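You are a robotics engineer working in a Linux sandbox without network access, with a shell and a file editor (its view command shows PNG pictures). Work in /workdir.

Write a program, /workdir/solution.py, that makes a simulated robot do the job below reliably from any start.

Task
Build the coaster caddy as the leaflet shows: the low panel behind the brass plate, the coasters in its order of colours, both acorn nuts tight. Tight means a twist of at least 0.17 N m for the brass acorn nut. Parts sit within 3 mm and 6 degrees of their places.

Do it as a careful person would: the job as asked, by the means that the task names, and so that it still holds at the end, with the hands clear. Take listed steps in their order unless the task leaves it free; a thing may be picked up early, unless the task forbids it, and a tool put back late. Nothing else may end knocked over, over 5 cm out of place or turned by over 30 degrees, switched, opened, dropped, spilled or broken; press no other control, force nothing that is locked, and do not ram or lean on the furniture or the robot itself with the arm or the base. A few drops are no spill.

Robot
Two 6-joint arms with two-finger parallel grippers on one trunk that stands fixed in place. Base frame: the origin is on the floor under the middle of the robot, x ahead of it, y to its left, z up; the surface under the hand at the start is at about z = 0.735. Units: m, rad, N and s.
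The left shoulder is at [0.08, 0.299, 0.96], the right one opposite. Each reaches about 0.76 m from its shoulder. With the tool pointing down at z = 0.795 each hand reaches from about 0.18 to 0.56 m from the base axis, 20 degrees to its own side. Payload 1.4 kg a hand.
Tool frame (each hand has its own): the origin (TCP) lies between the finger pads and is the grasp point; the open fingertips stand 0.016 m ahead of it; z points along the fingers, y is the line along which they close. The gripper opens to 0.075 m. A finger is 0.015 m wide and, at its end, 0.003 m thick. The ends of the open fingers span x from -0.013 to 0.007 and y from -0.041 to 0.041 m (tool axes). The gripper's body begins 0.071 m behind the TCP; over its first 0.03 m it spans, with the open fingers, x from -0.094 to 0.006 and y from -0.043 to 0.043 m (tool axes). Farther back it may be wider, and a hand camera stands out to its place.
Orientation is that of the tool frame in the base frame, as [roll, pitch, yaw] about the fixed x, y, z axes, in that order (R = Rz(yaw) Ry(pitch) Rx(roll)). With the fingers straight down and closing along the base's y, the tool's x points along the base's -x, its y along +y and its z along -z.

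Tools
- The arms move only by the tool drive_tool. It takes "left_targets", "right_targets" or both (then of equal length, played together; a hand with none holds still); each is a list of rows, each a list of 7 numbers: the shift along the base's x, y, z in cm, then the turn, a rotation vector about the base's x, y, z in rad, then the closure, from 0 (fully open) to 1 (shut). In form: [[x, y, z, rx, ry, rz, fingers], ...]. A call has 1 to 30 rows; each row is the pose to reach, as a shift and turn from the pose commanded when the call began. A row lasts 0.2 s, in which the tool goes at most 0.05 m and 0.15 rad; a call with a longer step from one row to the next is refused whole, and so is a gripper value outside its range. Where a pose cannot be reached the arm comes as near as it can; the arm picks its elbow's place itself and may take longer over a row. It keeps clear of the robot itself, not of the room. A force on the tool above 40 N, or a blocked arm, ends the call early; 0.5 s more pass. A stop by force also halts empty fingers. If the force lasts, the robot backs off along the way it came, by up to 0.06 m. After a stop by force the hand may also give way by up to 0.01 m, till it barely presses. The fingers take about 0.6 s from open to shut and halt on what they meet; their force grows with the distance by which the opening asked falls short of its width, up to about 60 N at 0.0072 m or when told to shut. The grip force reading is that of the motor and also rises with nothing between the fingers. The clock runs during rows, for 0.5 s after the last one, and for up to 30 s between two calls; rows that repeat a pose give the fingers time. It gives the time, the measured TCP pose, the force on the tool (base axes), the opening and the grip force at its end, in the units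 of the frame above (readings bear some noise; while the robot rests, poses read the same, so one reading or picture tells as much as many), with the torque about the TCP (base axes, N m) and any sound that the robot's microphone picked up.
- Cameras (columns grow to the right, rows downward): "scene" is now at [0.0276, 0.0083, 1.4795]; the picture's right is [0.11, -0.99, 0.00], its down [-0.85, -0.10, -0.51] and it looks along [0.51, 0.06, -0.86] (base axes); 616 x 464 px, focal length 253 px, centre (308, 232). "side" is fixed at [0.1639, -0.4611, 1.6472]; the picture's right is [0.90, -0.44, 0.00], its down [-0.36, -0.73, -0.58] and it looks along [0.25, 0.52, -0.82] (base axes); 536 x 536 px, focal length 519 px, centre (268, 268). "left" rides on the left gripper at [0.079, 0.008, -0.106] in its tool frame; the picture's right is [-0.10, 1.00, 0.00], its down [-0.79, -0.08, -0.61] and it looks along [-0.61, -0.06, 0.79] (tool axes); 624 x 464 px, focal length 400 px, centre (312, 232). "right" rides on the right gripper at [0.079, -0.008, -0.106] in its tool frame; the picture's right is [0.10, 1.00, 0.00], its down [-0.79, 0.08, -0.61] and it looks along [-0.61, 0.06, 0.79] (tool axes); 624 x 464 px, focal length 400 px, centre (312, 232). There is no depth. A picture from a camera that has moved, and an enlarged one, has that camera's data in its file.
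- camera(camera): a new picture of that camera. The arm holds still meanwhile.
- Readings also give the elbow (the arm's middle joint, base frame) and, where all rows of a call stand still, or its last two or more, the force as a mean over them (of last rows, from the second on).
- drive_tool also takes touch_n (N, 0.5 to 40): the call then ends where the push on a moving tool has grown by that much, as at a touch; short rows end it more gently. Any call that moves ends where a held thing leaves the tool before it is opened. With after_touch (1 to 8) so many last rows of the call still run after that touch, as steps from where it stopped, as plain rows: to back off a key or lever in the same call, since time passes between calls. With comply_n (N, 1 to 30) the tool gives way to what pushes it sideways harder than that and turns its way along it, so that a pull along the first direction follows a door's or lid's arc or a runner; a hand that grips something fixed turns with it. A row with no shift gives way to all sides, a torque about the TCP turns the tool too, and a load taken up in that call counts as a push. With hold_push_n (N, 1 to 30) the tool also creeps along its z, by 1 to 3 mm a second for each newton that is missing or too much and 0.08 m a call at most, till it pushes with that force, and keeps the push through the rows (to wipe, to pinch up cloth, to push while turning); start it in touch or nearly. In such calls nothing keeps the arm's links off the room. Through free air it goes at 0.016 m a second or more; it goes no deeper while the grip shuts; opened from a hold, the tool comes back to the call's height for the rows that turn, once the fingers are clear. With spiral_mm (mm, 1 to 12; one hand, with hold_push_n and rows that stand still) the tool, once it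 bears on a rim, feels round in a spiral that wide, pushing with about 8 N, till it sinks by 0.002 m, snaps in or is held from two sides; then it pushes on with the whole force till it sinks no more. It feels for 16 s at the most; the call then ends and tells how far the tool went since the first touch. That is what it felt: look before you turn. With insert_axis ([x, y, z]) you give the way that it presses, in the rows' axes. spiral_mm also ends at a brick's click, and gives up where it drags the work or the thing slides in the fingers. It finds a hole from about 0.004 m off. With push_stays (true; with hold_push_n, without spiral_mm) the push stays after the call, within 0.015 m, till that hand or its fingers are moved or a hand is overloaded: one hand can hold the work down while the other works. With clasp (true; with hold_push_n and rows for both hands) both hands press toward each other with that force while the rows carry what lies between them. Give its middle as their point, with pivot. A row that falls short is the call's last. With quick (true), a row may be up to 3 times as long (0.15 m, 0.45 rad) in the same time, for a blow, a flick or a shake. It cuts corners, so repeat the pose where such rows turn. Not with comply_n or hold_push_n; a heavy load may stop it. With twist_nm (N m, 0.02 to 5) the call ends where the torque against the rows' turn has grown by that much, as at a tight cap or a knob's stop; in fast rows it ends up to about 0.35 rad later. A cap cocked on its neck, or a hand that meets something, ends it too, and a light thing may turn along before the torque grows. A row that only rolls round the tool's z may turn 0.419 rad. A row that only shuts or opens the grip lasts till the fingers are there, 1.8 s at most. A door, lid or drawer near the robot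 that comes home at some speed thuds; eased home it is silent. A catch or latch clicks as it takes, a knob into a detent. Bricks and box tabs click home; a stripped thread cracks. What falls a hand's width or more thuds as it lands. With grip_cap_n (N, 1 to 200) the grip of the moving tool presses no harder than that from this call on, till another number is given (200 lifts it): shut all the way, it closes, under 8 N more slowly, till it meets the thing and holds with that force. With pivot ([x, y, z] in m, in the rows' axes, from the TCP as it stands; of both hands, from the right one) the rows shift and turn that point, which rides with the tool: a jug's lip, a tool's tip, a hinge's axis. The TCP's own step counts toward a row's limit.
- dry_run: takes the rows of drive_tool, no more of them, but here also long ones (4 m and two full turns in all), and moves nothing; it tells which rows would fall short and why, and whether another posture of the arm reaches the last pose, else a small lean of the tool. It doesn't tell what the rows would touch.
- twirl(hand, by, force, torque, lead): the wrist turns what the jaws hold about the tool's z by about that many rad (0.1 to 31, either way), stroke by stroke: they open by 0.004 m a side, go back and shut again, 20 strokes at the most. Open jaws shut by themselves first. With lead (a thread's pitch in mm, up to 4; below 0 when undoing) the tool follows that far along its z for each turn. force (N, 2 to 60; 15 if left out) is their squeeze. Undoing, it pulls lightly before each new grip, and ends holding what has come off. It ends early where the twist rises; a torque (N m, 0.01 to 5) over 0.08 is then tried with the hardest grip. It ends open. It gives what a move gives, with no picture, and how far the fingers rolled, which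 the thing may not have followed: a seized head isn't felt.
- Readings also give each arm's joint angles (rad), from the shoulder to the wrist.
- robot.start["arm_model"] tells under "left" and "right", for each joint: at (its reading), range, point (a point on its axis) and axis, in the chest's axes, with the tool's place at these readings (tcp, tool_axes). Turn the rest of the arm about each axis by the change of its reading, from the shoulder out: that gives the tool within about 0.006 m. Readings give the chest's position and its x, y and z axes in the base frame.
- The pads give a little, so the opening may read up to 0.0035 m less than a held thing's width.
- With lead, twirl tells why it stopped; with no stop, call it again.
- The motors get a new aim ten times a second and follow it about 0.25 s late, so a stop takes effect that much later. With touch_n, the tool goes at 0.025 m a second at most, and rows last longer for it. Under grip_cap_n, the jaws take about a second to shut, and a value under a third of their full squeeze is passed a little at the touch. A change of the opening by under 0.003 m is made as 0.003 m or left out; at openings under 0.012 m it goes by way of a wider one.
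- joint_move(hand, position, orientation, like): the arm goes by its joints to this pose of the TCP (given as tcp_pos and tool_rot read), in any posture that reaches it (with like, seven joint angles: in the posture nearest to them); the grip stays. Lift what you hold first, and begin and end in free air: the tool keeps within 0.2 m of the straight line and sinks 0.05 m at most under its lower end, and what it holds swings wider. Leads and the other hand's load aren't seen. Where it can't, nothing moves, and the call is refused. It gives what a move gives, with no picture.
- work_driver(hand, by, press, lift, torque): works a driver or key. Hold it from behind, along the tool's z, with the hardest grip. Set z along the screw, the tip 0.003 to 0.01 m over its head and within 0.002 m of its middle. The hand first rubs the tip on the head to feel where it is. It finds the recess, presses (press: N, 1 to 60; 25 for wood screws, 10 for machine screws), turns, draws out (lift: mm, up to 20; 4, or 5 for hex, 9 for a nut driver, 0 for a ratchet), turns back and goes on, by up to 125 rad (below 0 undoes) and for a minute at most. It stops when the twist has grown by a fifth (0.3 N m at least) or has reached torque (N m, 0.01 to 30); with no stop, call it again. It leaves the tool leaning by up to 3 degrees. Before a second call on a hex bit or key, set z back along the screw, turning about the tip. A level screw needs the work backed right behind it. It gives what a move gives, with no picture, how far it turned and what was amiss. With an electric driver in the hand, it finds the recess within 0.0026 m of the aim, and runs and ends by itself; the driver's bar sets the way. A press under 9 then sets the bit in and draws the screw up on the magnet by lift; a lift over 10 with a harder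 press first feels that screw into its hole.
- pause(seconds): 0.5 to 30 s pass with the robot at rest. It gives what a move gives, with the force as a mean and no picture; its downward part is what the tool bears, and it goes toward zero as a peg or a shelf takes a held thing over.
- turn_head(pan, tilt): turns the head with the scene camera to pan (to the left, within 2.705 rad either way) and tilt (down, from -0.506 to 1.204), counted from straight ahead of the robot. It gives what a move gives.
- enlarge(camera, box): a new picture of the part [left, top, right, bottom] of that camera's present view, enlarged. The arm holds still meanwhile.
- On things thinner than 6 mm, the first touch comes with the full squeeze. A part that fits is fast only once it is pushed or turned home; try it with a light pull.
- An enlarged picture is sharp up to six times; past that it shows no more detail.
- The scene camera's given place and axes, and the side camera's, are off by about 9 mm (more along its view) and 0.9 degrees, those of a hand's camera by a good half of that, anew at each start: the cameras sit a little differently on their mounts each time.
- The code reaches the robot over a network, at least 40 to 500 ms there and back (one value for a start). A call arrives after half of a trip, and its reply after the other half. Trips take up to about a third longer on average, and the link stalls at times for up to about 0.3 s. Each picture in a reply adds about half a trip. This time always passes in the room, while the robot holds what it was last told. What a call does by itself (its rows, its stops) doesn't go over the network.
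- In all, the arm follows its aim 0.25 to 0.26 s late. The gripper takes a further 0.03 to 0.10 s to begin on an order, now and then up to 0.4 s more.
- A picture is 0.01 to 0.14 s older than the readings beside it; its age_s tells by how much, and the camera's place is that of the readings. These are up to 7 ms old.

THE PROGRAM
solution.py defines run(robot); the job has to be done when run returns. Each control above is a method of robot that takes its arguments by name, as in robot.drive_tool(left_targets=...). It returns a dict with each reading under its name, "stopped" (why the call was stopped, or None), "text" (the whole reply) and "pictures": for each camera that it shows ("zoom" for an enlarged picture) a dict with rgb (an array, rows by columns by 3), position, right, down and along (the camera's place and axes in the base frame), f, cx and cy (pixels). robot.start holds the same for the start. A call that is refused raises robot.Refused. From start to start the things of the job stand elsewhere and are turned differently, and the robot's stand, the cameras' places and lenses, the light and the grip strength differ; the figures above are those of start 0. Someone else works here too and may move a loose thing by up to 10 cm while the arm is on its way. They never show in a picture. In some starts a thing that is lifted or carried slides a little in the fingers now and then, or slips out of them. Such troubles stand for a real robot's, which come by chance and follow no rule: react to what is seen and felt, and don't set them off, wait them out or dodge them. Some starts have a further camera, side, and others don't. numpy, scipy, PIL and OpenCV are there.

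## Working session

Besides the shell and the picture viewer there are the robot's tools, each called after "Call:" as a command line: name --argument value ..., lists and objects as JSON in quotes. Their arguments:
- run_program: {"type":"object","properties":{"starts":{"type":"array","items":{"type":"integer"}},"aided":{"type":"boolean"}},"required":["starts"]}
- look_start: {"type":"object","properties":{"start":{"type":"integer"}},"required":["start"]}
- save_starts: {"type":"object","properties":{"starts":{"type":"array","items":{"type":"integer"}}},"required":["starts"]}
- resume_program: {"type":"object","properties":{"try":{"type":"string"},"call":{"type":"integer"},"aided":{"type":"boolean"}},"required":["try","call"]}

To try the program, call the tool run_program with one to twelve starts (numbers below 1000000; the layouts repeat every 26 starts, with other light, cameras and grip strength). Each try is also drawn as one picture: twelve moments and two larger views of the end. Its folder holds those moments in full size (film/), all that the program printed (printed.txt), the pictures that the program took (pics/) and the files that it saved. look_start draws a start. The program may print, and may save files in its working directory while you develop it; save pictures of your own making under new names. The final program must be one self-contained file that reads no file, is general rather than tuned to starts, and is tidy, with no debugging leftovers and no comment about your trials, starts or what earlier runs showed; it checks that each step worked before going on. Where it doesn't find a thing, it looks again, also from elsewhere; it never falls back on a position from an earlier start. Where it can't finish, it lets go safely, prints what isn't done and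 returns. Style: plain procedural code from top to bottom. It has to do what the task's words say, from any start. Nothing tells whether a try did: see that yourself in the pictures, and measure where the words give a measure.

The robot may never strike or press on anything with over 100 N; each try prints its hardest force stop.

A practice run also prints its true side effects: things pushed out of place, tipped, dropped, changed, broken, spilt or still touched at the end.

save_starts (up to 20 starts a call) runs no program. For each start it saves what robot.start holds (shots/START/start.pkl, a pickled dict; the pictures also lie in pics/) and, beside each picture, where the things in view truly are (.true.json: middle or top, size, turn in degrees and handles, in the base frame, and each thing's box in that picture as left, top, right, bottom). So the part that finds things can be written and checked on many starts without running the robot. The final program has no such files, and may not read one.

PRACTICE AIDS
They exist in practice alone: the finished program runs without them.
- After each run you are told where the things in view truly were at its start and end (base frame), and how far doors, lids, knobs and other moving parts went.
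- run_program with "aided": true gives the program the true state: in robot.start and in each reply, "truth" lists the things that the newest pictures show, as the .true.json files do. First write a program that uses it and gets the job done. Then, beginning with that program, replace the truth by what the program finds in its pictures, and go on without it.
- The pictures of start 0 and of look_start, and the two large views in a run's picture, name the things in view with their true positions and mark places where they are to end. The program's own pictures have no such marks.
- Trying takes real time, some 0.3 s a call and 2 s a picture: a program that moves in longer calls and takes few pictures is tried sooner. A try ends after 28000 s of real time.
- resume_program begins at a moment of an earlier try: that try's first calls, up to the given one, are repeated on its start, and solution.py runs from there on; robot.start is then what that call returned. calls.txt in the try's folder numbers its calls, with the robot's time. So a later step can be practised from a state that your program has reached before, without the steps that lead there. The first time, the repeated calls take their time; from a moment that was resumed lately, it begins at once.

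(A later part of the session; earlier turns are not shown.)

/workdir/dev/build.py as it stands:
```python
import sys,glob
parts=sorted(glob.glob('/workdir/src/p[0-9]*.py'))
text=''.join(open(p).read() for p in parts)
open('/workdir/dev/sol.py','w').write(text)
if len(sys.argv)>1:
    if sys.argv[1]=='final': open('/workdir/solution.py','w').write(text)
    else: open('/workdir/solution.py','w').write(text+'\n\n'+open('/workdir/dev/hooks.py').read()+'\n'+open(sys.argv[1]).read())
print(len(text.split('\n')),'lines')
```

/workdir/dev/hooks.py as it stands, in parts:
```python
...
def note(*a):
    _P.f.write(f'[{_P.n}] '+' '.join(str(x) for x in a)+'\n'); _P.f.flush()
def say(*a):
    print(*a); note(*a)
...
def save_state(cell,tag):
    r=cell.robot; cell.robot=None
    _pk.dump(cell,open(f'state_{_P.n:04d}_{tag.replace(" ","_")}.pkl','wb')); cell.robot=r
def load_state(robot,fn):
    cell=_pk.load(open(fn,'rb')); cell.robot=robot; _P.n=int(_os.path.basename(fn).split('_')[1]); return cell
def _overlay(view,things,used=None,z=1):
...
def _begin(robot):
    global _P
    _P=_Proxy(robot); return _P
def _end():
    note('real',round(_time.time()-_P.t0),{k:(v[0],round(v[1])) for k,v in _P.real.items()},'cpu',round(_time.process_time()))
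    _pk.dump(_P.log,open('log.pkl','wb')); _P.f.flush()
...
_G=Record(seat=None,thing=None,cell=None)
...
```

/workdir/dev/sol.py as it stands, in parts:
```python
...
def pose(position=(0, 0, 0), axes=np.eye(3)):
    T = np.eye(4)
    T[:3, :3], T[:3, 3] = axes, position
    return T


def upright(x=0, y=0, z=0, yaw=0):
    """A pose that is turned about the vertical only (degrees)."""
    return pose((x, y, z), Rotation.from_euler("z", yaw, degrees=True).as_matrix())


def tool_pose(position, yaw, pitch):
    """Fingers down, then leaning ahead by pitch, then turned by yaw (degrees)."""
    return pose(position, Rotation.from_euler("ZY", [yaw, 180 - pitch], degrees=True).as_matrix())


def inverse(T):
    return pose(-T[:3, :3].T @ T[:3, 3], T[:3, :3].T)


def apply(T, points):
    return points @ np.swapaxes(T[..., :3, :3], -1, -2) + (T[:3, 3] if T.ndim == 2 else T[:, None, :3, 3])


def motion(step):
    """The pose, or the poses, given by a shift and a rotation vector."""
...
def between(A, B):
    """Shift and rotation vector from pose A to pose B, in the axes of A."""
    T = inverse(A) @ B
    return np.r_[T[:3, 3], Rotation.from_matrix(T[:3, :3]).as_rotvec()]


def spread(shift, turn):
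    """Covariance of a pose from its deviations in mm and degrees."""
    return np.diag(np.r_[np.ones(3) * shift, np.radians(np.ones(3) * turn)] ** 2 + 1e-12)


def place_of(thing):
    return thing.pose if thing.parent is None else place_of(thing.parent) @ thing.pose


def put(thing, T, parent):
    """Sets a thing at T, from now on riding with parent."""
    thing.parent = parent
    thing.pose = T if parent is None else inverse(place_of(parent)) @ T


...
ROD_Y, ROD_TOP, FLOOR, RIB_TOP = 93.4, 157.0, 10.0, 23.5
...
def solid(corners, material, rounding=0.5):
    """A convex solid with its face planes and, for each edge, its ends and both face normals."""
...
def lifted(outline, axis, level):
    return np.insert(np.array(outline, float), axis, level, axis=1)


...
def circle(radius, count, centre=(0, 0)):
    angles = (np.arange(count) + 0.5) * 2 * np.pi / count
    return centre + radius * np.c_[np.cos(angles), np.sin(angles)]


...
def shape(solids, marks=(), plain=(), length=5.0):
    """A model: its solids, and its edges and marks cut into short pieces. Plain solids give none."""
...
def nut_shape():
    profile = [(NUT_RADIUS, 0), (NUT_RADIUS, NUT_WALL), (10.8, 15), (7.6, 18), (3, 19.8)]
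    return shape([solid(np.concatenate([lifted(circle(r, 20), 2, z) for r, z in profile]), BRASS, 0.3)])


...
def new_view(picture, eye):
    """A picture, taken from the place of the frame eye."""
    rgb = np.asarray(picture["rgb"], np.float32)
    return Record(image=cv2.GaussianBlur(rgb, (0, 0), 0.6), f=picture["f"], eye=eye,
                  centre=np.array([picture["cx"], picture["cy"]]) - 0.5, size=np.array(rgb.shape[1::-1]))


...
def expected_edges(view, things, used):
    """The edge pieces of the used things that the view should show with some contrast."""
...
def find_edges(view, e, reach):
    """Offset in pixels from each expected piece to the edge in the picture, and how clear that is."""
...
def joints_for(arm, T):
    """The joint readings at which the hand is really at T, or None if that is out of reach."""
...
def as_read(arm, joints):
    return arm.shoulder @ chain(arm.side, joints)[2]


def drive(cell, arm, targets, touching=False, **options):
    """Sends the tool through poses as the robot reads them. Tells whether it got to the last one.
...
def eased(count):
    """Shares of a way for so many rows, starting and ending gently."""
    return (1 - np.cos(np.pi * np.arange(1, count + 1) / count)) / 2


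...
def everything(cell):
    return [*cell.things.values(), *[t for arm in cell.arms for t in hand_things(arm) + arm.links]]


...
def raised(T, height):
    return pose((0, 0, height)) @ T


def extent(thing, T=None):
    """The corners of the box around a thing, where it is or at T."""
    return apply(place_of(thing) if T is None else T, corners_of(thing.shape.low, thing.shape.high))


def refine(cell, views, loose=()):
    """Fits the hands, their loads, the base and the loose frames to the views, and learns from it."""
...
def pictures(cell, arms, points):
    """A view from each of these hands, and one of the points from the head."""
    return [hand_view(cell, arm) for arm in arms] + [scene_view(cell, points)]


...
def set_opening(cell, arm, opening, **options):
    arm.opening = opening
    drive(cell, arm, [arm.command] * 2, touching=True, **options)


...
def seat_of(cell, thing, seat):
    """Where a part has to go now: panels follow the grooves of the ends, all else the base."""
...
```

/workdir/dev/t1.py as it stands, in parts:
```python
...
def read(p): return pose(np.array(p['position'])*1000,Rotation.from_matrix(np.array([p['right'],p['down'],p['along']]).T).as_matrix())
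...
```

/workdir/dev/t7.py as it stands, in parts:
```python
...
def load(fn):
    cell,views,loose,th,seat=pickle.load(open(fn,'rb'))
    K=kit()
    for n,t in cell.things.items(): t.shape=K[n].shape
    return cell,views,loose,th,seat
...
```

Call:
resume_program --try "010_start0" --call 347

```text
start 0: the program ran to its end; ended at 755 s after 39 calls; force stops 0; side effects: caddy finial1 is still touched; picture: runs/012_start0/film.png
truly, at the start (base frame, m): walnut caddy end middle [0.48, -0.113, 0.806], turned 90.0 degrees; walnut caddy end middle [0.48, -0.183, 0.806], turned 90.0 degrees; tall leather panel middle [0.405, 0.302, 0.776], turned -90.0 degrees; low leather panel middle [0.35, 0.302, 0.762], turned -90.0 degrees; small burgundy coaster middle [0.49, 0.281, 0.789], turned -90.0 degrees; small green coaster middle [0.49, 0.392, 0.789], turned -90.0 degrees; small black coaster middle [0.49, 0.207, 0.789], turned -90.0 degrees; small black coaster middle [0.49, 0.318, 0.789], turned -90.0 degrees; small green coaster middle [0.49, 0.244, 0.789], turned -90.0 degrees; small burgundy coaster middle [0.49, 0.355, 0.789], turned -90.0 degrees; caddy handle middle [0.36, -0.153, 0.76], turned -90.0 degrees; brass acorn nut middle [0.435, -0.253, 0.754], turned -90.0 degrees; brass acorn nut middle [0.5, -0.253, 0.754], turned -90.0 degrees; caddy base middle [0.45, 0.057, 0.822], turned -90.0 degrees; brass letter h type middle [0.52, 0.478, 0.754], turned 0.0 degrees; caddy project board middle [0.45, 0.057, 0.752], turned -90.0 degrees
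truly, at the end (base frame, m): walnut caddy end middle [0.448, 0.151, 0.816], turned -91.0 degrees; walnut caddy end middle [0.445, -0.037, 0.816], turned 91.0 degrees; tall leather panel middle [0.497, 0.057, 0.786], turned -91.0 degrees; low leather panel middle [0.396, 0.06, 0.772], turned -91.0 degrees; small burgundy coaster middle [0.447, -0.008, 0.799], turned -91.0 degrees; small green coaster middle [0.448, 0.096, 0.799], turned -91.0 degrees; small black coaster middle [0.447, 0.044, 0.799], turned -91.0 degrees; small black coaster middle [0.447, 0.07, 0.799], turned -91.0 degrees; small green coaster middle [0.446, 0.018, 0.799], turned -91.0 degrees; small burgundy coaster middle [0.45, 0.122, 0.799], turned -91.0 degrees; caddy handle middle [0.446, 0.056, 0.885], turned -91.0 degrees; brass acorn nut middle [0.435, -0.253, 0.754], turned -90.0 degrees; brass acorn nut middle [0.446, -0.036, 0.907], turned -88.0 degrees; caddy base middle [0.446, 0.057, 0.822], turned -91.0 degrees; caddy project board middle [0.45, 0.057, 0.752], turned -90.0 degrees; caddy leaflet middle [0.776, -0.017, 0.868], turned -82.0 degrees
```

```bash
cd /workdir/runs/012_start0; cut -c1-220 trace.txt | tail -42; ls . pics | tr '\n' ' '; cd ../../dev; python3 - <<'E'
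import cv2,glob,numpy as np
D='/workdir/runs/012_start0/'
fs=sorted(glob.glob(D+'o_*.jpg'))[-2:]
ims=[cv2.resize(cv2.imread(f),None,fx=.6,fy=.6,interpolation=cv2.INTER_AREA) for f in fs]
z=[cv2.imread(f) for f in sorted(glob.glob(D+'pics/*zoom.png'))[-3:-1]]
ims.append(np.hstack(z));w=max(i.shape[1] for i in ims)
im=np.vstack([np.pad(i,((0,0),(0,w-i.shape[1]),(0,0))) for i in ims]);cv2.imwrite('/tmp/m.png',im)
E
```

```text
[350] nut peak [-34.   0.] 0.90714514
[350] nut peak [38. 50.] 0.1620925
[350] look board:182/0.70 base:0/0.00 right nut:26/0.96 left nut:26/0.81 rel  base [-3.58 -0.26 -0.63]
[350] r at [-2. -6. 19.] yaw 75 pitch 30 goal [ -5. -94. 147.] -1 cost 2.89 room 2.3 drop 0
  #351 t701.2 r21  F[-1.1, -0.2, 0.6] Mz-0.01 gap 34.2 0.0  
[353] look board:344/0.83 base:37/1.00 right nut:47/0.02 rel  base [-3.41 -0.21 -0.59]
[353] TAKE right nut False
  #354 t708.2 r20  F[0.5, -1.9, 1.8] Mz0.04 gap 34.2 0.1  
[355] nut peak [-14.  36.] 0.9324035
[355] nut peak [-36.   0.] 0.92458576
[355] nut peak [-98.  46.] 0.16198727
[355] look board:182/0.75 base:0/0.00 right nut:26/0.92 left nut:26/0.92 rel  base [-3.41 -0.21 -0.59]
[355] r at [-2. -6. 19.] yaw 75 pitch 30 goal [ -4. -94. 147.] -1 cost 2.86 room 2.3 drop 0
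  #356 t714.9 r20  F[-0.2, -0.2, 1.5] Mz0.03 gap 34.2 0.1  
[358] look board:361/0.81 base:80/0.88 right nut:46/0.67 rel  base [-3.64  0.15 -0.52]
  #359 t718.4 r3  F[0.5, -0.1, 0.5] Mz0.01 gap 34.2 0.1  
[359]    ->  err [-0.14  0.52 -0.66  0.04  0.1   0.21]
  #360 t720.0 r4  F[0.2, -0.9, 0.6] Mz-0.03 gap 34.2 0.1  
[360]    ->  err [ 0.98 -0.15  0.75 -0.18  0.28 -0.01]
  #361 t721.2 r2  F[1.9, -0.7, -0.5] Mz0.0 gap 34.2 0.1  
[361]    ->  err [ 0.97  0.75  1.75  0.01 -0.13 -0.18]
  #362 t722.6 r2  F[0.3, 0.0, -0.9] Mz-0.04 gap 23.2 60.2  
  #363 t725.5 r10  F[0.0, 0.9, -1.8] Mz0.01 gap 23.2 59.7  
[363]    ->  err [ 0.67 -0.78 -0.92 -0.28  0.07  0.2 ]
[363] TAKE right nut True
  #364 t728.6 r11  F[-1.6, -1.2, -0.7] Mz-0.01 gap 23.2 60.3  
  #365 t734.6 l23  F[-2.1, -0.3, -0.5] Mz-0.01 gap 74.8 0.0  
[368] look board:481/0.89 base:184/0.43 right nut:62/0.58 rel [ 0.41  1.56 35.56  0.81 -0.41  0.4 ] base [-3.62 -0.01 -0.56] grip [-1.03  0.   -1.77 -0.   -0.43 -0.  ]
  #369 t739.6 r4  F[1.5, 0.9, 0.1] Mz0.02 gap 23.2 59.5  
[369]    ->  rel [-0.58 -0.38 18.22  0.26 -0.18  0.1 ]
[372] look board:470/0.89 base:154/0.45 right nut:59/0.71 rel [-0.5  -0.25 17.35  0.15 -0.12  0.03] base [-3.6  -0.04 -0.56] grip [-1.05  0.01 -1.26 -0.   -0.33  0.  ]
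  #373 t744.4 r2  F[-0.9, -0.9, -0.6] Mz0.05 gap 23.2 59.9  
[373]    ->  rel [ 0.67  0.   13.85 -0.43  0.1  -0.4 ]
[376] look board:464/0.89 base:138/0.43 right nut:57/0.65 rel [ 0.85 -0.22 13.82 -0.29  0.04 -0.41] base [-3.61 -0.   -0.55] grip [-0.91  0.02 -1.15 -0.01 -0.43  0.  ]
  #381 t751.0 r3  F[0.1, -0.3, 0.5] Mz-0.03 gap 23.2 60.0  
[381]    ->  rel [-0.15 -0.28  8.3   0.05  0.17  0.02]
  #382 t752.3 r2  F[1.0, 0.3, 1.8] Mz-0.01 gap 23.2 60.1  
[382]    ->  rel [ 0.32 -0.33  5.42  0.05 -0.05 -0.  ]
  #383 t753.5 r2  F[2.9, -0.4, 7.8] Mz0.03 gap 23.2 60.2  
[383]    ->  rel [0.08 0.2  4.91 0.08 0.06 0.08]
[386] look board:465/0.90 base:126/0.47 right nut:62/0.47 rel [ 0.29  0.11  5.33 -0.96  0.23  0.09] base [-3.47 -0.09 -0.6 ] grip [-0.97  0.01 -1.15 -0.    0.72 -0.  ]
[386] real 154 {'drive_tool': (17, 95), 'enlarge': (10, 17), 'camera': (12, 26)} cpu 16
.: calls.txt film film.png log.pkl o_0350.jpg o_0353.jpg o_0355.jpg o_0358.jpg o_0368.jpg o_0372.jpg o_0376.jpg o_0386.jpg pics printed.txt solution.py state_0380_over.pkl state_0386_on.pkl trace.txt  pics: 396_zoom.json 396_zoom.png 399_zoom.json 399_zoom.png 401_right.json 401_right.png 402_zoom.json 402_zoom.png 404_zoom.json 404_zoom.png 406_right.json 406_right.png 407_zoom.json 407_zoom.png 416_right.json 416_right.png 417_left.json 417_left.png 418_zoom.json 418_zoom.png 420_right.json 420_right.png 421_left.json 421_left.png 422_zoom.json 422_zoom.png 424_right.json 424_right.png 425_left.json 425_left.png 426_zoom.json 426_zoom.png 427_right.json 427_right.png 428_zoom.json 428_zoom.png 429_left.json 429_left.png 430_zoom.json 430_zoom.png 434_right.json 434_right.png 435_left.json 435_left.png 436_zoom.json 436_zoom.png 
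```

View /tmp/m.png

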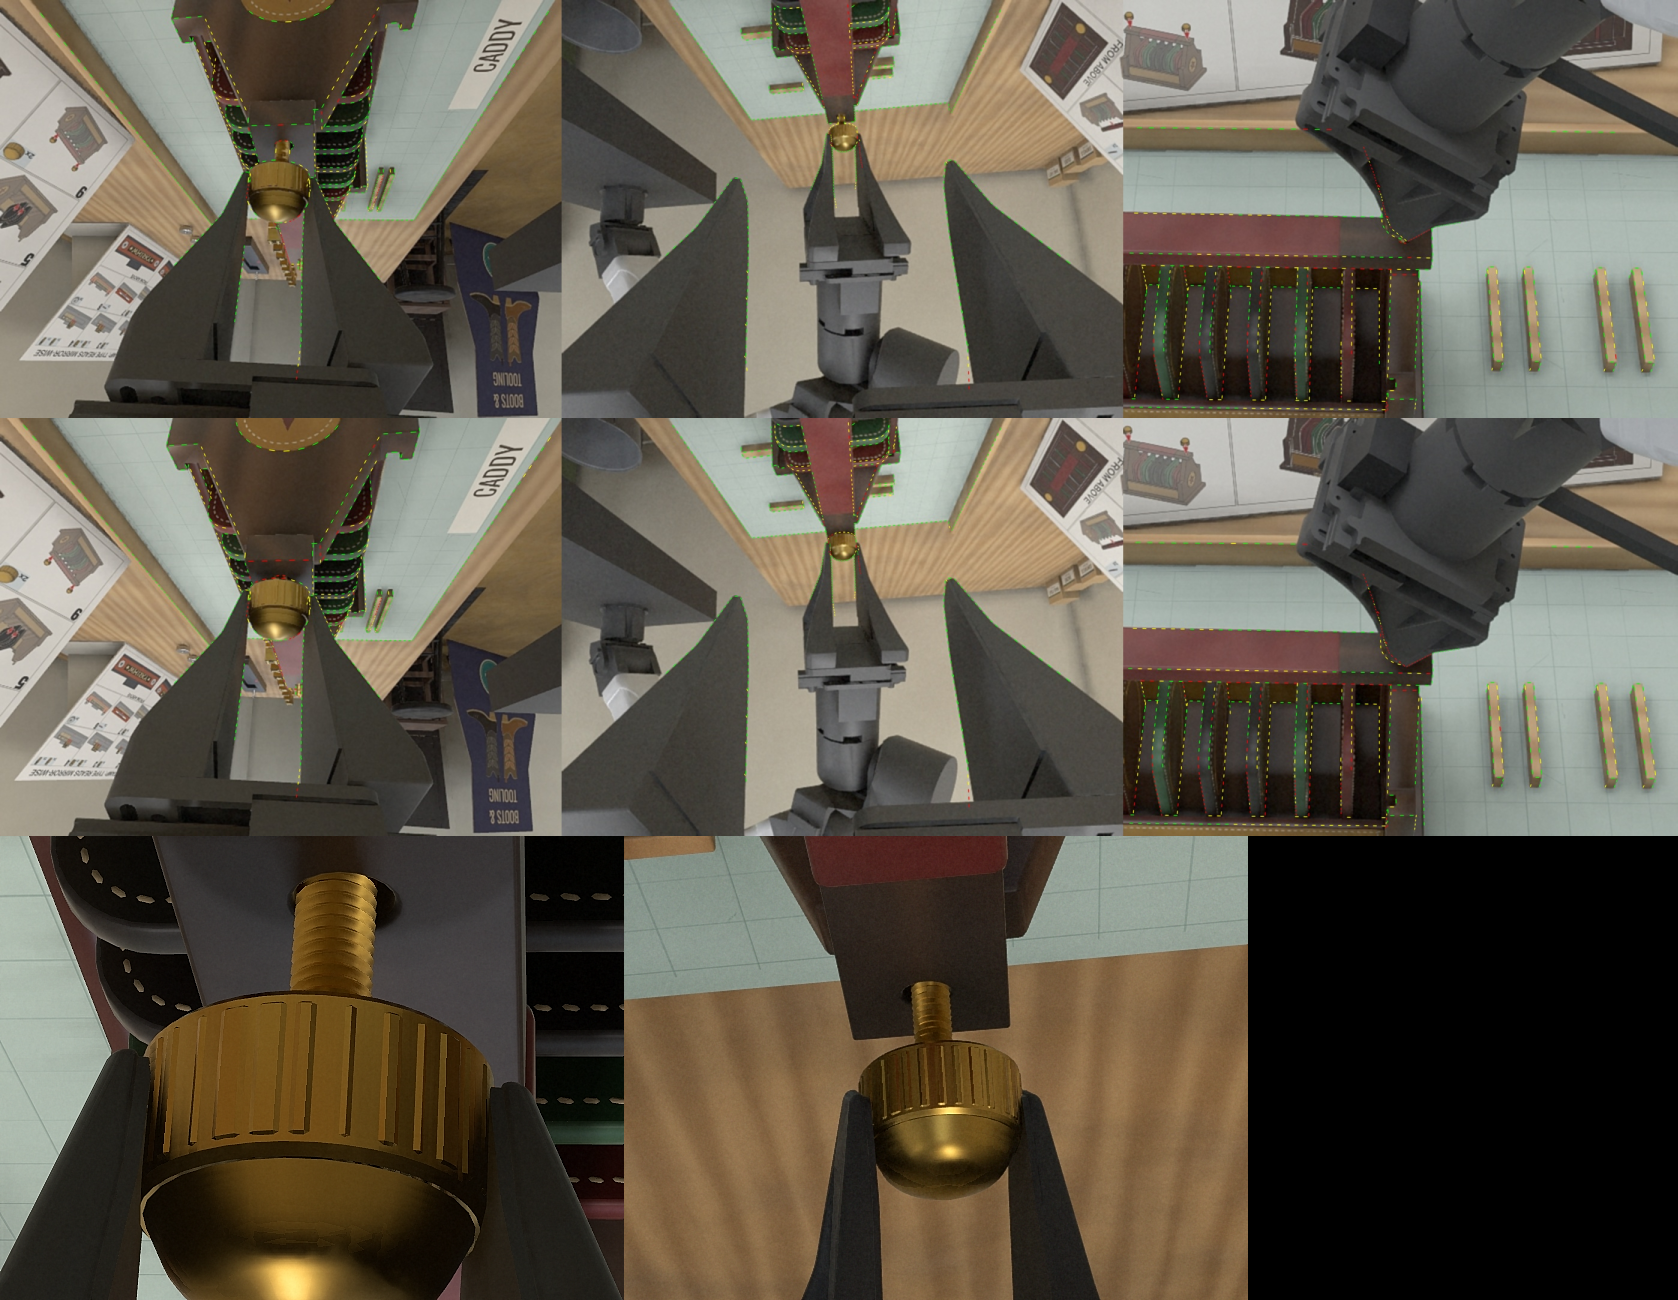

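```bash
cd /workdir/dev; cat > e5.py <<'E'
RESUME='/workdir/runs/012_start0/state_0386_on.pkl'
def nut_grip(yaw,pitch): return tool_pose((0,0,8.5),yaw,pitch)@pose((0,0,-12))
def arc(arm,axis,a,b,pitch,n,dz=0):
    js=[joints_for(arm,raised(axis,dz*s)@nut_grip(a+(b-a)*s,pitch)) for s in eased(n)]
    return [as_read(arm,j) for j in js]
def run(robot):
    robot=_begin(robot)
    try:
        cell=load_state(robot,RESUME)
        arm=cell.arms[1];nut=arm.load;seat=upright(0,-ROD_Y,147);_G.thing,_G.seat=nut,seat
        h=5.5;hi,lo=80,-35
        def show(tag,yaw):
            P=apply(inverse(seat_of(cell,nut,seat))@arm.hand.pose,np.array([0,0,12.]))-(0,0,8.5)
            note(tag,'gp',P,'M',robot.log[-1][3]['right_ft_torque'])
        for k in range(14):
            axis=raised(seat_of(cell,nut,seat),h)
            ok=drive(cell,arm,arc(arm,raised(axis,-1.5),hi,lo,30,22),touching=True,twist_nm=0.15,grip_cap_n=20)
            show('turned %s'%ok,lo)
            if k==0: put(nut,axis,cell.things['base']);arm.load=None
            arm.opening=32
            drive(cell,arm,[arm.read]*3)
            f=refine(cell,pictures(cell,cell.arms,extent(nut))[:2],[(nut,spread((.2,.2,1),.1))])
            h=between(seat_of(cell,nut,seat),place_of(nut))[2];note('H',k,h)
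            if k in(0,1,3,7,13): save_state(cell,'s')
            if not ok: break
            axis=raised(seat_of(cell,nut,seat),h)
            drive(cell,arm,arc(arm,axis,lo,hi,30,22));show('back',hi)
            set_opening(cell,arm,0,grip_cap_n=20);show('shut',hi)
        save_state(cell,'end')
    except Exception:
        say(_tb.format_exc())
    _end()
E
python3 build.py e5.py
```

```text
1343 lines
```

Call:
resume_program --try "012_start0" --call 386

```text
start 0: the program ran to its end; ended at 995 s after 98 calls; force stops 0; side effects: caddy finial1 is still touched; picture: runs/013_start0/film.png
truly, at the start (base frame, m): walnut caddy end middle [0.48, -0.113, 0.806], turned 90.0 degrees; walnut caddy end middle [0.48, -0.183, 0.806], turned 90.0 degrees; tall leather panel middle [0.405, 0.302, 0.776], turned -90.0 degrees; low leather panel middle [0.35, 0.302, 0.762], turned -90.0 degrees; small burgundy coaster middle [0.49, 0.281, 0.789], turned -90.0 degrees; small green coaster middle [0.49, 0.392, 0.789], turned -90.0 degrees; small black coaster middle [0.49, 0.207, 0.789], turned -90.0 degrees; small black coaster middle [0.49, 0.318, 0.789], turned -90.0 degrees; small green coaster middle [0.49, 0.244, 0.789], turned -90.0 degrees; small burgundy coaster middle [0.49, 0.355, 0.789], turned -90.0 degrees; caddy handle middle [0.36, -0.153, 0.76], turned -90.0 degrees; brass acorn nut middle [0.435, -0.253, 0.754], turned -90.0 degrees; brass acorn nut middle [0.5, -0.253, 0.754], turned -90.0 degrees; caddy base middle [0.45, 0.057, 0.822], turned -90.0 degrees; brass letter h type middle [0.52, 0.478, 0.754], turned 0.0 degrees; caddy project board middle [0.45, 0.057, 0.752], turned -90.0 degrees
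truly, at the end (base frame, m): walnut caddy end middle [0.448, 0.151, 0.816], turned -91.0 degrees; walnut caddy end middle [0.446, -0.037, 0.816], turned 91.0 degrees; tall leather panel middle [0.498, 0.057, 0.786], turned -91.0 degrees; low leather panel middle [0.397, 0.06, 0.772], turned -91.0 degrees; small burgundy coaster middle [0.448, -0.008, 0.799], turned -91.0 degrees; small green coaster middle [0.448, 0.096, 0.799], turned -91.0 degrees; small black coaster middle [0.448, 0.044, 0.799], turned -91.0 degrees; small black coaster middle [0.448, 0.07, 0.799], turned -91.0 degrees; small green coaster middle [0.447, 0.018, 0.799], turned -91.0 degrees; small burgundy coaster middle [0.451, 0.122, 0.799], turned -91.0 degrees; caddy handle middle [0.447, 0.057, 0.885], turned -91.0 degrees; brass acorn nut middle [0.435, -0.253, 0.754], turned -90.0 degrees; brass acorn nut middle [0.446, -0.036, 0.902], turned 112.0 degrees; caddy base middle [0.447, 0.057, 0.822], turned -91.0 degrees; caddy project board middle [0.45, 0.057, 0.752], turned -90.0 degrees; caddy leaflet middle [0.776, -0.017, 0.868], turned -82.0 degrees
```

```bash
cd /workdir/runs/013_start0; cut -c1-190 trace.txt | grep -v "^  #.* r3 " | sed 's/look board.*nut:/look nut:/' | awk 'NR<42 || NR>100'
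```

```text
  #387 t760.2 r22 {'twist_nm': 0.15, 'grip_cap_n': 20} F[1.5, 1.2, 3.8] Mz0.03 gap 23.6 20.6  
[387] turned True gp [0.47 0.25 3.85] M [0.15, 0.08, 0.03]
[391] look nut:42/0.43 rel [-0.06 -0.05  4.92 -0.   -0.    0.  ] base [-3.68  0.04 -0.42]
[391] H 0 4.918043253350987
  #392 t769.1 r22  F[-1.7, -1.3, -0.2] Mz0.0 gap 31.6 0.0  
[392] back gp [0.71 1.46 4.35] M [0.01, -0.02, 0.0]
  #393 t771.0 r2 {'grip_cap_n': 20} F[0.9, 0.9, 1.8] Mz0.03 gap 23.8 17.3  
[393] shut gp [0.39 0.83 3.33] M [-0.04, -0.04, 0.03]
  #394 t779.0 r22 {'twist_nm': 0.15, 'grip_cap_n': 20} F[-0.8, -2.7, -0.9] Mz0.03 gap 23.8 16.8  
[394] turned True gp [ 0.79 -0.4   3.3 ] M [0.01, 0.08, 0.03]
[398] look nut:42/0.50 rel [-0.09 -0.13  4.55  0.   -0.    0.  ] base [-3.86  0.   -0.41]
[398] H 1 4.552062418168816
  #399 t787.8 r22  F[-1.0, -0.5, 0.0] Mz0.02 gap 31.8 0.1  
[399] back gp [-0.24  0.24  6.11] M [-0.01, 0.0, 0.02]
  #400 t789.7 r2 {'grip_cap_n': 20} F[-1.2, -0.6, 0.3] Mz0.06 gap 24.0 16.6  
[400] shut gp [-0.09  1.39  6.47] M [0.03, -0.01, 0.06]
  #401 t794.9 r22 {'twist_nm': 0.15, 'grip_cap_n': 20} F[-1.3, -2.5, 0.0] Mz0.04 gap 24.0 16.8  
[401] turned True gp [ 1.57 -1.02  5.12] M [0.05, -0.04, 0.04]
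[405] look nut:42/0.50 rel [-0.09 -0.14  4.17  0.    0.    0.  ] base [-3.85 -0.04 -0.44]
[405] H 2 4.170796236160243
  #406 t803.8 r22  F[3.3, 1.3, -0.1] Mz0.04 gap 32.0 0.1  
[406] back gp [0.13 1.38 5.45] M [0.03, 0.03, 0.04]
  #407 t805.6 r2 {'grip_cap_n': 20} F[0.5, 0.3, 0.3] Mz-0.03 gap 24.4 16.5  
[407] shut gp [-0.07  0.68  4.95] M [0.02, 0.01, -0.03]
  #408 t812.9 r22 {'twist_nm': 0.15, 'grip_cap_n': 20} F[-1.6, -2.3, 1.2] Mz0.07 gap 24.4 16.2  
[408] turned True gp [ 1.1  -0.84  3.48] M [0.07, -0.06, 0.07]
[412] look nut:42/0.48 rel [-0.13 -0.17  3.85  0.    0.    0.  ] base [-3.66 -0.   -0.46]
[412] H 3 3.8450009150207904
  #413 t821.8 r22  F[-2.6, -1.5, -0.4] Mz-0.04 gap 32.2 0.0  
[413] back gp [ 0.22 -1.32  3.65] M [0.01, -0.03, -0.04]
  #414 t823.6 r2 {'grip_cap_n': 20} F[-1.7, -0.9, -0.7] Mz-0.01 gap 24.4 16.7  
[414] shut gp [ 0.1  -1.27  3.85] M [0.03, -0.05, -0.01]
  #415 t829.3 r22 {'twist_nm': 0.15, 'grip_cap_n': 20} F[0.5, 1.6, 1.1] Mz0.08 gap 24.4 16.8  
[415] turned True gp [-0.15  0.64  3.14] M [-0.01, 0.03, 0.08]
[419] look nut:41/0.54 rel [-0.16 -0.22  3.51  0.    0.    0.  ] base [-3.58  0.08 -0.47]
[419] H 4 3.5142792022431024
  #420 t838.1 r22  F[1.9, 1.4, 0.1] Mz0.0 gap 32.2 0.0  
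[420] back gp [1.16 1.25 6.71] M [0.01, 0.02, 0.0]
  #421 t840.0 r2 {'grip_cap_n': 20} F[-3.1, -0.2, 0.5] Mz-0.02 gap 24.0 16.8  
[421] shut gp [0.32 0.41 5.78] M [0.01, -0.13, -0.02]
  #422 t845.2 r22 {'twist_nm': 0.15, 'grip_cap_n': 20} F[-1.8, -2.5, 2.4] Mz0.04 gap 23.6 16.5  
  #476 t976.5 r22  F[1.6, 0.7, -0.5] Mz-0.01 gap 32.0 0.1  
[476] back gp [0.31 0.52 1.71] M [0.0, -0.01, -0.01]
  #477 t978.3 r2 {'grip_cap_n': 20} F[-1.5, -0.5, 0.1] Mz-0.01 gap 24.4 16.1  
[477] shut gp [-0.28  0.55  1.75] M [0.05, -0.08, -0.01]
  #478 t984.3 r22 {'twist_nm': 0.15, 'grip_cap_n': 20} F[-1.7, -1.9, 0.1] Mz-0.02 gap 24.4 16.3  
[478] turned True gp [ 0.75 -0.21  0.61] M [0.04, -0.02, -0.02]
[482] look nut:43/0.65 rel [-0.29 -0.3   0.57 -0.    0.01  0.  ] base [-3.08  0.2  -0.44]
[482] H 13 0.5724784345307796
  #483 t993.3 r22  F[-1.3, -0.5, -0.8] Mz-0.01 gap 32.2 0.0  
[483] back gp [-0.15  0.62  2.49] M [-0.02, 0.0, -0.01]
  #484 t995.1 r2 {'grip_cap_n': 20} F[-0.4, -0.6, 1.8] Mz0.01 gap 24.4 16.0  
[484] shut gp [-0.33  1.04  1.91] M [-0.02, -0.03, 0.01]
[484] real 546 {'drive_tool': (56, 482), 'camera': (28, 35), 'enlarge': (14, 17)} cpu 14
```

```bash
cd /workdir/dev; ls ../runs/013_start0/*.pkl; cat > e6.py <<'E'
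RESUME='/workdir/runs/013_start0/state_0484_end.pkl'
def nut_grip(yaw,pitch): return tool_pose((0,0,8.5),yaw,pitch)@pose((0,0,-12))
def arc(arm,axis,a,b,pitch,n,dz=0):
    js=[joints_for(arm,raised(axis,dz*s)@nut_grip(a+(b-a)*s,pitch)) for s in eased(n)]
    return [as_read(arm,j) for j in js]
def run(robot):
    robot=_begin(robot)
    try:
        cell=load_state(robot,RESUME)
        arm=cell.arms[1];nut=[t for t in cell.things.values() if t.name.endswith('nut') and t.parent][0];seat=upright(0,-ROD_Y,147);_G.thing,_G.seat=nut,seat
        h=0.3;hi,lo=80,-35
        def show(tag):
            T=inverse(seat_of(cell,nut,seat))@arm.hand.pose
            P=apply(T,np.array([0,0,12.]))-(0,0,8.5);yaw=np.degrees(np.arctan2(-T[0,1],T[1,1]))
            note(tag,'gp',P,'yaw %.1f'%yaw,'M',robot.log[-1][3]['right_ft_torque']);return yaw
        for k in range(5):
            axis=raised(seat_of(cell,nut,seat),h)
            ok=drive(cell,arm,arc(arm,axis,hi,lo,30,22),touching=True,twist_nm=0.15,grip_cap_n=30)
            yaw=show('turned %s'%ok)
            arm.opening=32
            drive(cell,arm,[arm.read]*3)
            f=refine(cell,pictures(cell,cell.arms,extent(nut))[:2],[(nut,spread((.2,.2,1),.1))])
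            drive(cell,arm,arc(arm,axis,yaw,hi,30,22));show('back')
            set_opening(cell,arm,0,grip_cap_n=30);show('shut')
            if not ok: break
        save_state(cell,'seated')
        set_opening(cell,arm,0,grip_cap_n=200)
        for yaw in range(hi-3,hi-60,-3):
            drive(cell,arm,[as_read(arm,joints_for(arm,axis@nut_grip(yaw,30)))]*3,touching=True);show('step %d'%yaw)
            if abs(robot.log[-1][3]['right_ft_torque'][2])>1.2: break
        arm.opening=32
        drive(cell,arm,[arm.read]*3)
        f=refine(cell,pictures(cell,cell.arms,extent(nut)),[(nut,spread((.2,.2,1),.1))])
    except Exception:
        say(_tb.format_exc())
    _end()
E
python3 build.py e6.py
```

```text
../runs/013_start0/log.pkl
../runs/013_start0/state_0391_s.pkl
../runs/013_start0/state_0398_s.pkl
../runs/013_start0/state_0412_s.pkl
../runs/013_start0/state_0440_s.pkl
../runs/013_start0/state_0482_s.pkl
../runs/013_start0/state_0484_end.pkl
1343 lines
```

Call:
resume_program --try "013_start0" --call 484

```text
start 0: the program ran to its end; ended at 1113 s after 59 calls; force stops 0; side effects: none; picture: runs/014_start0/film.png
truly, at the start (base frame, m): walnut caddy end middle [0.48, -0.113, 0.806], turned 90.0 degrees; walnut caddy end middle [0.48, -0.183, 0.806], turned 90.0 degrees; tall leather panel middle [0.405, 0.302, 0.776], turned -90.0 degrees; low leather panel middle [0.35, 0.302, 0.762], turned -90.0 degrees; small burgundy coaster middle [0.49, 0.281, 0.789], turned -90.0 degrees; small green coaster middle [0.49, 0.392, 0.789], turned -90.0 degrees; small black coaster middle [0.49, 0.207, 0.789], turned -90.0 degrees; small black coaster middle [0.49, 0.318, 0.789], turned -90.0 degrees; small green coaster middle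 [0.49, 0.244, 0.789], turned -90.0 degrees; small burgundy coaster middle [0.49, 0.355, 0.789], turned -90.0 degrees; caddy handle middle [0.36, -0.153, 0.76], turned -90.0 degrees; brass acorn nut middle [0.435, -0.253, 0.754], turned -90.0 degrees; brass acorn nut middle [0.5, -0.253, 0.754], turned -90.0 degrees; caddy base middle [0.45, 0.057, 0.822], turned -90.0 degrees; brass letter h type middle [0.52, 0.478, 0.754], turned 0.0 degrees; caddy project board middle [0.45, 0.057, 0.752], turned -90.0 degrees
truly, at the end (base frame, m): walnut caddy end middle [0.449, 0.152, 0.816], turned -92.0 degrees; walnut caddy end middle [0.443, -0.036, 0.816], turned 89.0 degrees; tall leather panel middle [0.497, 0.056, 0.786], turned -92.0 degrees; low leather panel middle [0.396, 0.061, 0.772], turned -92.0 degrees; small burgundy coaster middle [0.446, -0.008, 0.799], turned -92.0 degrees; small green coaster middle [0.448, 0.096, 0.799], turned -92.0 degrees; small black coaster middle [0.447, 0.045, 0.799], turned -92.0 degrees; small black coaster middle [0.447, 0.07, 0.799], turned -92.0 degrees; small green coaster middle [0.445, 0.019, 0.799], turned -92.0 degrees; small burgundy coaster middle [0.451, 0.122, 0.799], turned -92.0 degrees; caddy handle middle [0.446, 0.057, 0.885], turned -92.0 degrees; brass acorn nut middle [0.435, -0.253, 0.754], turned -90.0 degrees; brass acorn nut middle [0.443, -0.036, 0.901], turned -125.0 degrees; caddy base middle [0.446, 0.058, 0.822], turned -92.0 degrees; caddy project board middle [0.45, 0.057, 0.752], turned -90.0 degrees; caddy leaflet middle [0.776, -0.017, 0.868], turned -82.0 degrees
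```

```bash
cd /workdir/runs/014_start0; cut -c1-250 trace.txt | grep -v "^  #.* r3 .*gap 3[12]" | sed 's/look board.*nut:/look nut:/' | grep -vE "^  #.* r3 +F.*[0-9] +$" 
```

```text
  #485 t1002.0 r22 {'twist_nm': 0.15, 'grip_cap_n': 30} F[-2.0, -2.6, 1.4] Mz0.05 gap 24.0 28.3  
[485] turned True gp [ 0.62 -0.51  0.86] yaw -33.9 M [0.04, -0.08, 0.05]
[489] look nut:41/0.66 rel [-0.34 -0.31  0.2  -0.    0.01  0.  ] base [-2.91  0.31 -0.5 ]
  #490 t1010.6 r22  F[0.4, 0.6, 0.2] Mz-0.03 gap 32.0 0.1  
[490] back gp [0.24 0.96 2.01] yaw 79.7 M [-0.01, -0.01, -0.03]
  #491 t1012.2 r2 {'grip_cap_n': 30} F[2.4, 0.6, 1.2] Mz-0.03 gap 23.8 28.0  
[491] shut gp [-0.41  0.69  1.07] yaw 80.2 M [-0.03, 0.22, -0.03]
  #492 t1019.8 r22 {'twist_nm': 0.15, 'grip_cap_n': 30} F[3.0, 2.9, 1.8] Mz0.0 gap 23.6 26.7  
[492] turned True gp [ 0.49 -0.59  0.73] yaw -34.4 M [-0.01, 0.14, 0.0]
[496] look nut:42/0.69 rel [-0.33 -0.29 -0.07 -0.    0.02  0.  ] base [-2.9   0.37 -0.51]
  #497 t1028.4 r22  F[-1.5, 0.2, -1.1] Mz0.04 gap 31.6 0.2  
[497] back gp [ 0.16 -0.48  2.18] yaw 79.6 M [-0.04, -0.03, 0.04]
  #498 t1030.2 r2 {'grip_cap_n': 30} F[-2.3, -0.6, 1.0] Mz-0.01 gap 23.6 28.7  
[498] shut gp [-0.43 -0.29  1.87] yaw 79.9 M [0.03, -0.13, -0.01]
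  #499 t1035.5 r22 {'twist_nm': 0.15, 'grip_cap_n': 30} F[-1.3, -1.4, 1.1] Mz0.07 gap 23.6 28.5  
[499] turned True gp [ 0.36 -0.23  1.09] yaw -33.8 M [0.03, -0.04, 0.07]
[503] look nut:41/0.71 rel [-0.4  -0.36 -0.47  0.    0.01  0.  ] base [-2.66  0.32 -0.54]
  #504 t1044.2 r22  F[-3.3, -1.3, -1.1] Mz-0.05 gap 31.6 0.0  
[504] back gp [0.06 0.74 1.27] yaw 80.2 M [0.02, 0.0, -0.05]
  #505 t1046.0 r2 {'grip_cap_n': 30} F[1.9, 0.8, 1.5] Mz-0.01 gap 23.8 27.8  
[505] shut gp [-0.36  0.87  1.48] yaw 80.2 M [-0.02, 0.01, -0.01]
  #506 t1052.0 r22 {'twist_nm': 0.15, 'grip_cap_n': 30} F[-1.6, -2.6, 0.7] Mz0.02 gap 23.8 28.4  
[506] turned True gp [ 0.45 -0.28  1.07] yaw -34.6 M [-0.01, 0.1, 0.02]
[510] look nut:43/0.63 rel [-0.4  -0.32 -0.5   0.01  0.02  0.  ] base [-2.55  0.36 -0.59]
  #511 t1060.7 r22  F[-0.7, -0.6, 0.1] Mz0.0 gap 31.8 0.0  
[511] back gp [0.34 0.59 1.34] yaw 80.1 M [0.0, -0.01, 0.0]
  #512 t1062.5 r2 {'grip_cap_n': 30} F[1.5, 1.3, 0.7] Mz-0.01 gap 24.0 28.5  
[512] shut gp [-0.47  0.6   0.52] yaw 80.3 M [0.02, 0.07, -0.01]
  #513 t1070.5 r22 {'twist_nm': 0.15, 'grip_cap_n': 30} F[1.3, 2.2, 2.5] Mz-0.05 gap 24.0 28.0 stopped in row 21 (right hand): the torque grew by the amount asked; the commanded pose is now the measured one ['stopped in row 21 (right hand): the torqu
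[513] turned False gp [ 0.62 -0.95  0.51] yaw -31.8 M [-0.05, 0.07, -0.05]
[517] look nut:38/0.66 rel [-0.47 -0.38 -1.24  0.01  0.02  0.  ] base [-2.59  0.36 -0.57]
  #518 t1079.5 r22  F[-1.2, -0.2, 0.2] Mz-0.03 gap 32.0 0.0  
[518] back gp [ 0.48 -0.04  0.1 ] yaw 79.9 M [-0.01, -0.03, -0.03]
  #519 t1081.3 r2 {'grip_cap_n': 30} F[-1.7, -0.6, -0.4] Mz-0.04 gap 24.0 28.3  
[519] shut gp [-0.54  0.19 -0.18] yaw 80.2 M [0.04, -0.11, -0.04]
  #520 t1082.6 r2 {'grip_cap_n': 200} F[-3.5, -2.0, -0.3] Mz-0.03 gap 23.8 58.3  
[521] step 77 gp [-1.09  0.42 -0.12] yaw 78.2 M [-0.07, 0.18, 0.12]
[522] step 74 gp [-0.92  0.39 -0.34] yaw 75.4 M [0.17, -0.16, 0.1]
[523] step 71 gp [-0.85  0.32 -0.22] yaw 72.6 M [0.08, -0.26, 0.14]
[524] step 68 gp [-0.1   0.07 -0.16] yaw 70.1 M [0.09, -0.22, 0.15]
[525] step 65 gp [-0.26  0.79 -0.08] yaw 66.5 M [0.08, -0.23, 0.14]
[526] step 62 gp [-0.6   0.42 -0.02] yaw 63.6 M [-0.05, 0.14, 0.15]
[527] step 59 gp [-0.24  0.18  0.05] yaw 61.2 M [-0.08, -0.2, 0.19]
[528] step 56 gp [-0.25  0.35 -0.14] yaw 58.2 M [-0.11, -0.13, 0.2]
[529] step 53 gp [-0.47  0.73 -0.41] yaw 55.4 M [0.0, -0.13, 0.31]
[530] step 50 gp [-0.5   0.85 -0.36] yaw 52.6 M [-0.02, -0.1, 0.35]
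[531] step 47 gp [-0.42  0.93 -0.31] yaw 50.0 M [-0.07, -0.08, 0.42]
[532] step 44 gp [-0.01  0.34 -0.52] yaw 47.0 M [-0.07, -0.12, 0.28]
[533] step 41 gp [-0.06  0.55 -0.54] yaw 44.4 M [-0.09, -0.06, 0.44]
[534] step 38 gp [ 0.28  0.37 -0.46] yaw 42.0 M [-0.07, -0.02, 0.62]
[535] step 35 gp [ 0.03  0.74 -0.43] yaw 39.0 M [-0.11, -0.04, 0.53]
[536] step 32 gp [-1.23  0.67 -0.73] yaw 35.8 M [0.16, -0.11, 0.52]
[537] step 29 gp [-1.44  0.73 -0.55] yaw 32.4 M [-0.05, -0.11, 0.5]
[538] step 26 gp [-1.38  0.68 -0.39] yaw 29.5 M [-0.08, -0.02, 0.44]
[539] step 23 gp [-2.11  0.18 -0.36] yaw 25.8 M [-0.04, -0.07, 0.38]
[543] look nut:54/0.56 rel [-0.52 -0.29 -0.56  0.01  0.01  0.  ] base [-3.77  0.5  -1.65]
[543] real 314 {'drive_tool': (41, 279), 'camera': (12, 20), 'enlarge': (6, 10)} cpu 7
```

```bash
cd /workdir/dev; cat > t10.py <<'E'
from sol import *
import pickle,json,sys
exec(open('hooks.py').read().split('def _overlay')[1].split('def _begin')[0].join(['def _overlay','']))
np.set_printoptions(precision=2,suppress=True,linewidth=200)
D='/workdir/runs/012_start0/'
cell=pickle.load(open(D+'state_0380_over.pkl','rb'))
def pic(f):
    j=json.load(open(D+'pics/'+f+'.json'));j['rgb']=cv2.imread(D+'pics/'+f+'.png')[...,::-1];return j
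arm=cell.arms[1];nut=arm.load;nut.shape=nut_shape()
vs=[new_view(pic('428_zoom'),arm.eye),new_view(pic('430_zoom'),cell.arms[0].eye),new_view(pic('424_right'),arm.eye)]
f=refine(cell,vs);print(f.share[nut.name],between(np.eye(4),arm.grip.pose),between(place_of(cell.things['base'])@upright(0,-ROD_Y,147),place_of(nut))[:3])
ims=[_overlay(v,everything(cell),z=1.4) for v in vs[:2]]
ims.append(_overlay(vs[2],everything(cell),z=5)[800:800+ims[0].shape[0],1250:1850])
cv2.imwrite('/tmp/m.png',np.hstack(ims)[...,::-1])
E
python3 build.py; python3 t10.py
```

```text
1343 lines
0.6779661016949152 [-1.09  0.01 -1.14 -0.   -0.04  0.  ] [ 0.97  0.59 13.98]
```

View /tmp/m.png

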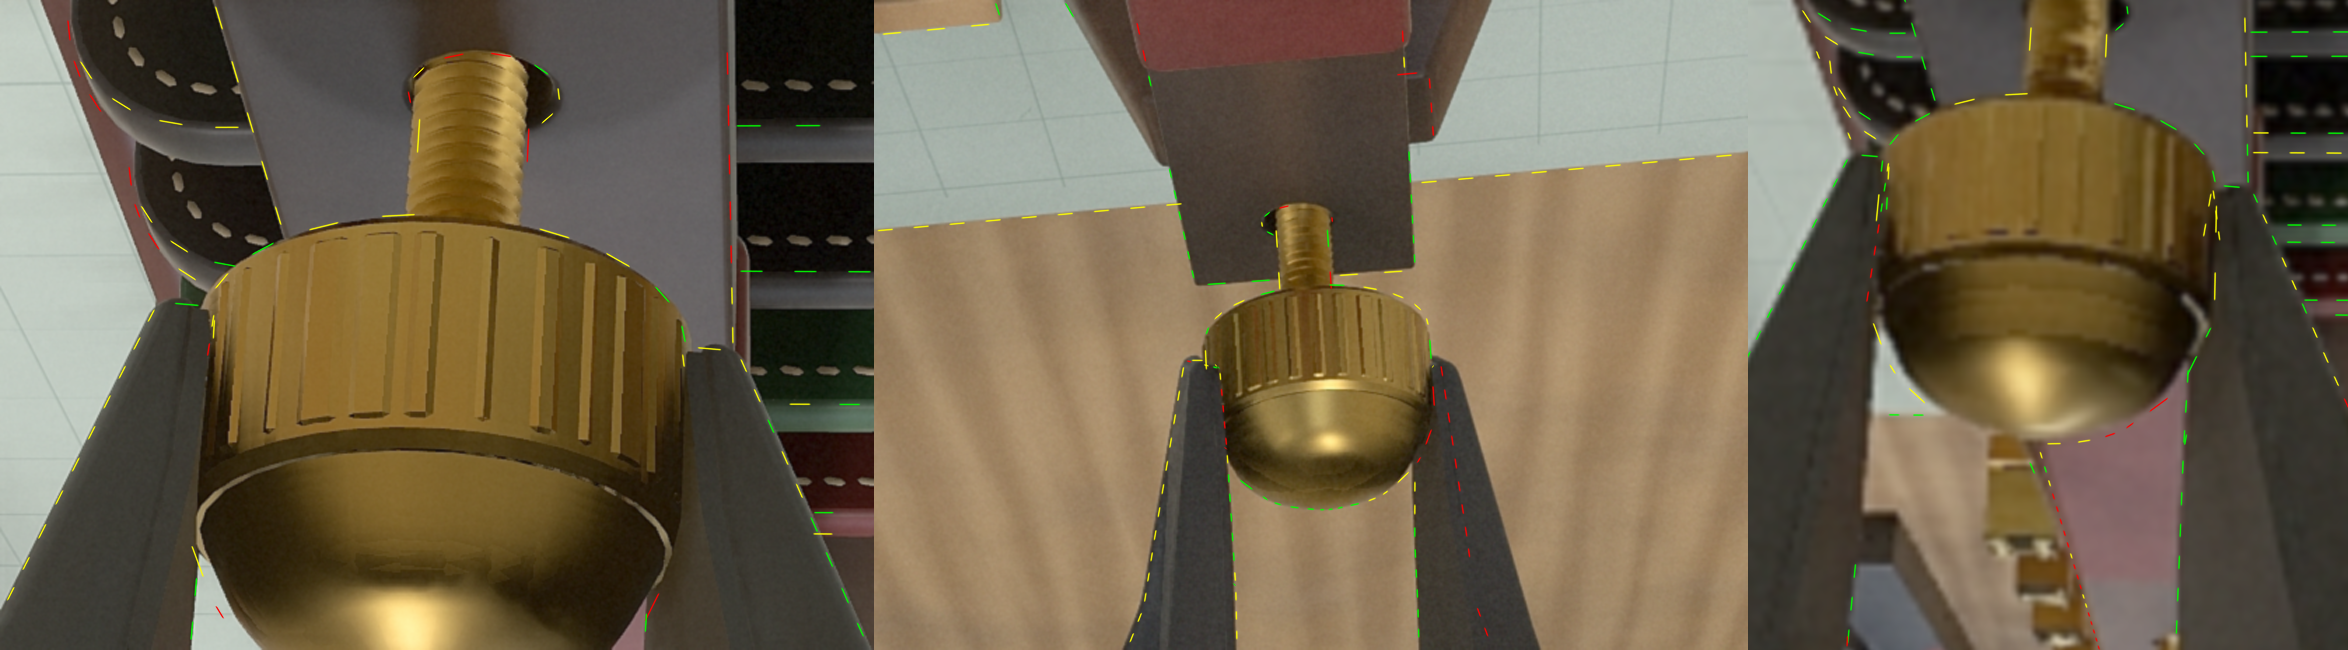

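```bash
cd /workdir/dev; cat >> t10.py <<'E'
from scipy.optimize import least_squares
vs+= [new_view(pic('425_left'),cell.arms[0].eye)]
def prof(p):
    R,top,a,b=p[:4]
    t=np.radians([8,28,48,66,80])
    return [(R-.6,0),(R,.6),(R,top)]+[(a*np.cos(x),top+b*np.sin(x)) for x in t]
def mk(p): return shape([solid(np.concatenate([lifted(circle(r,24),2,z) for r,z in prof(p)]),BRASS,.01)])
g0=arm.grip.pose.copy()
def cost(p):
    nut.shape=mk(p);arm.grip.pose=g0@motion([p[4],p[7],p[5],0,p[6]/50,0]);c=[]
    for v in vs:
        e=expected_edges(v,everything(cell),[nut]);s=v.f/e.distance
        o,w=find_edges(v,e,1.0*s+1);o=o/s
        c.append(np.mean(np.where(w>0,np.minimum(np.abs(o),.7),.7)))
    return np.mean(c)
p=np.array([12.2,10.6,11.4,9,0,0,0,0.]);rng=np.random.default_rng(0);best=cost(p);print(best)
for it in range(500):
    q=p+rng.normal(0,.2,8)*(rng.random(8)<.35)*(1,0,1,1,1,1,1,.3);c=cost(q)
    if c<best: best,p=c,q
print(best,p,np.round(prof(p),1).tolist());cost(p)
ims=[_overlay(v,everything(cell),z=1.4) for v in vs[:2]]
ims.append(_overlay(vs[2],everything(cell),z=5)[800:800+ims[0].shape[0],1250:1850])
cv2.imwrite('/tmp/m.png',cv2.resize(np.hstack(ims)[...,::-1],None,fx=.6,fy=.6,interpolation=cv2.INTER_AREA))
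print(between(place_of(cell.things['base'])@upright(0,-ROD_Y,147),place_of(nut))[:3])
E
time python3 t10.py
```

```text
0.6779661016949152 [-1.09  0.01 -1.14 -0.   -0.04  0.  ] [ 0.97  0.59 13.98]
0.37213259807232324
0.21457545140175568 [12.36 10.6  11.75  9.2   0.51 -0.2  -0.    0.09] [[11.8, 0.0], [12.4, 0.6], [12.4, 10.6], [11.6, 11.9], [10.4, 14.9], [7.9, 17.4], [4.8, 19.0], [2.0, 19.7]]
[ 0.78  0.08 13.88]
real	0m34.663s
user	0m34.240s
sys	0m1.990s
```

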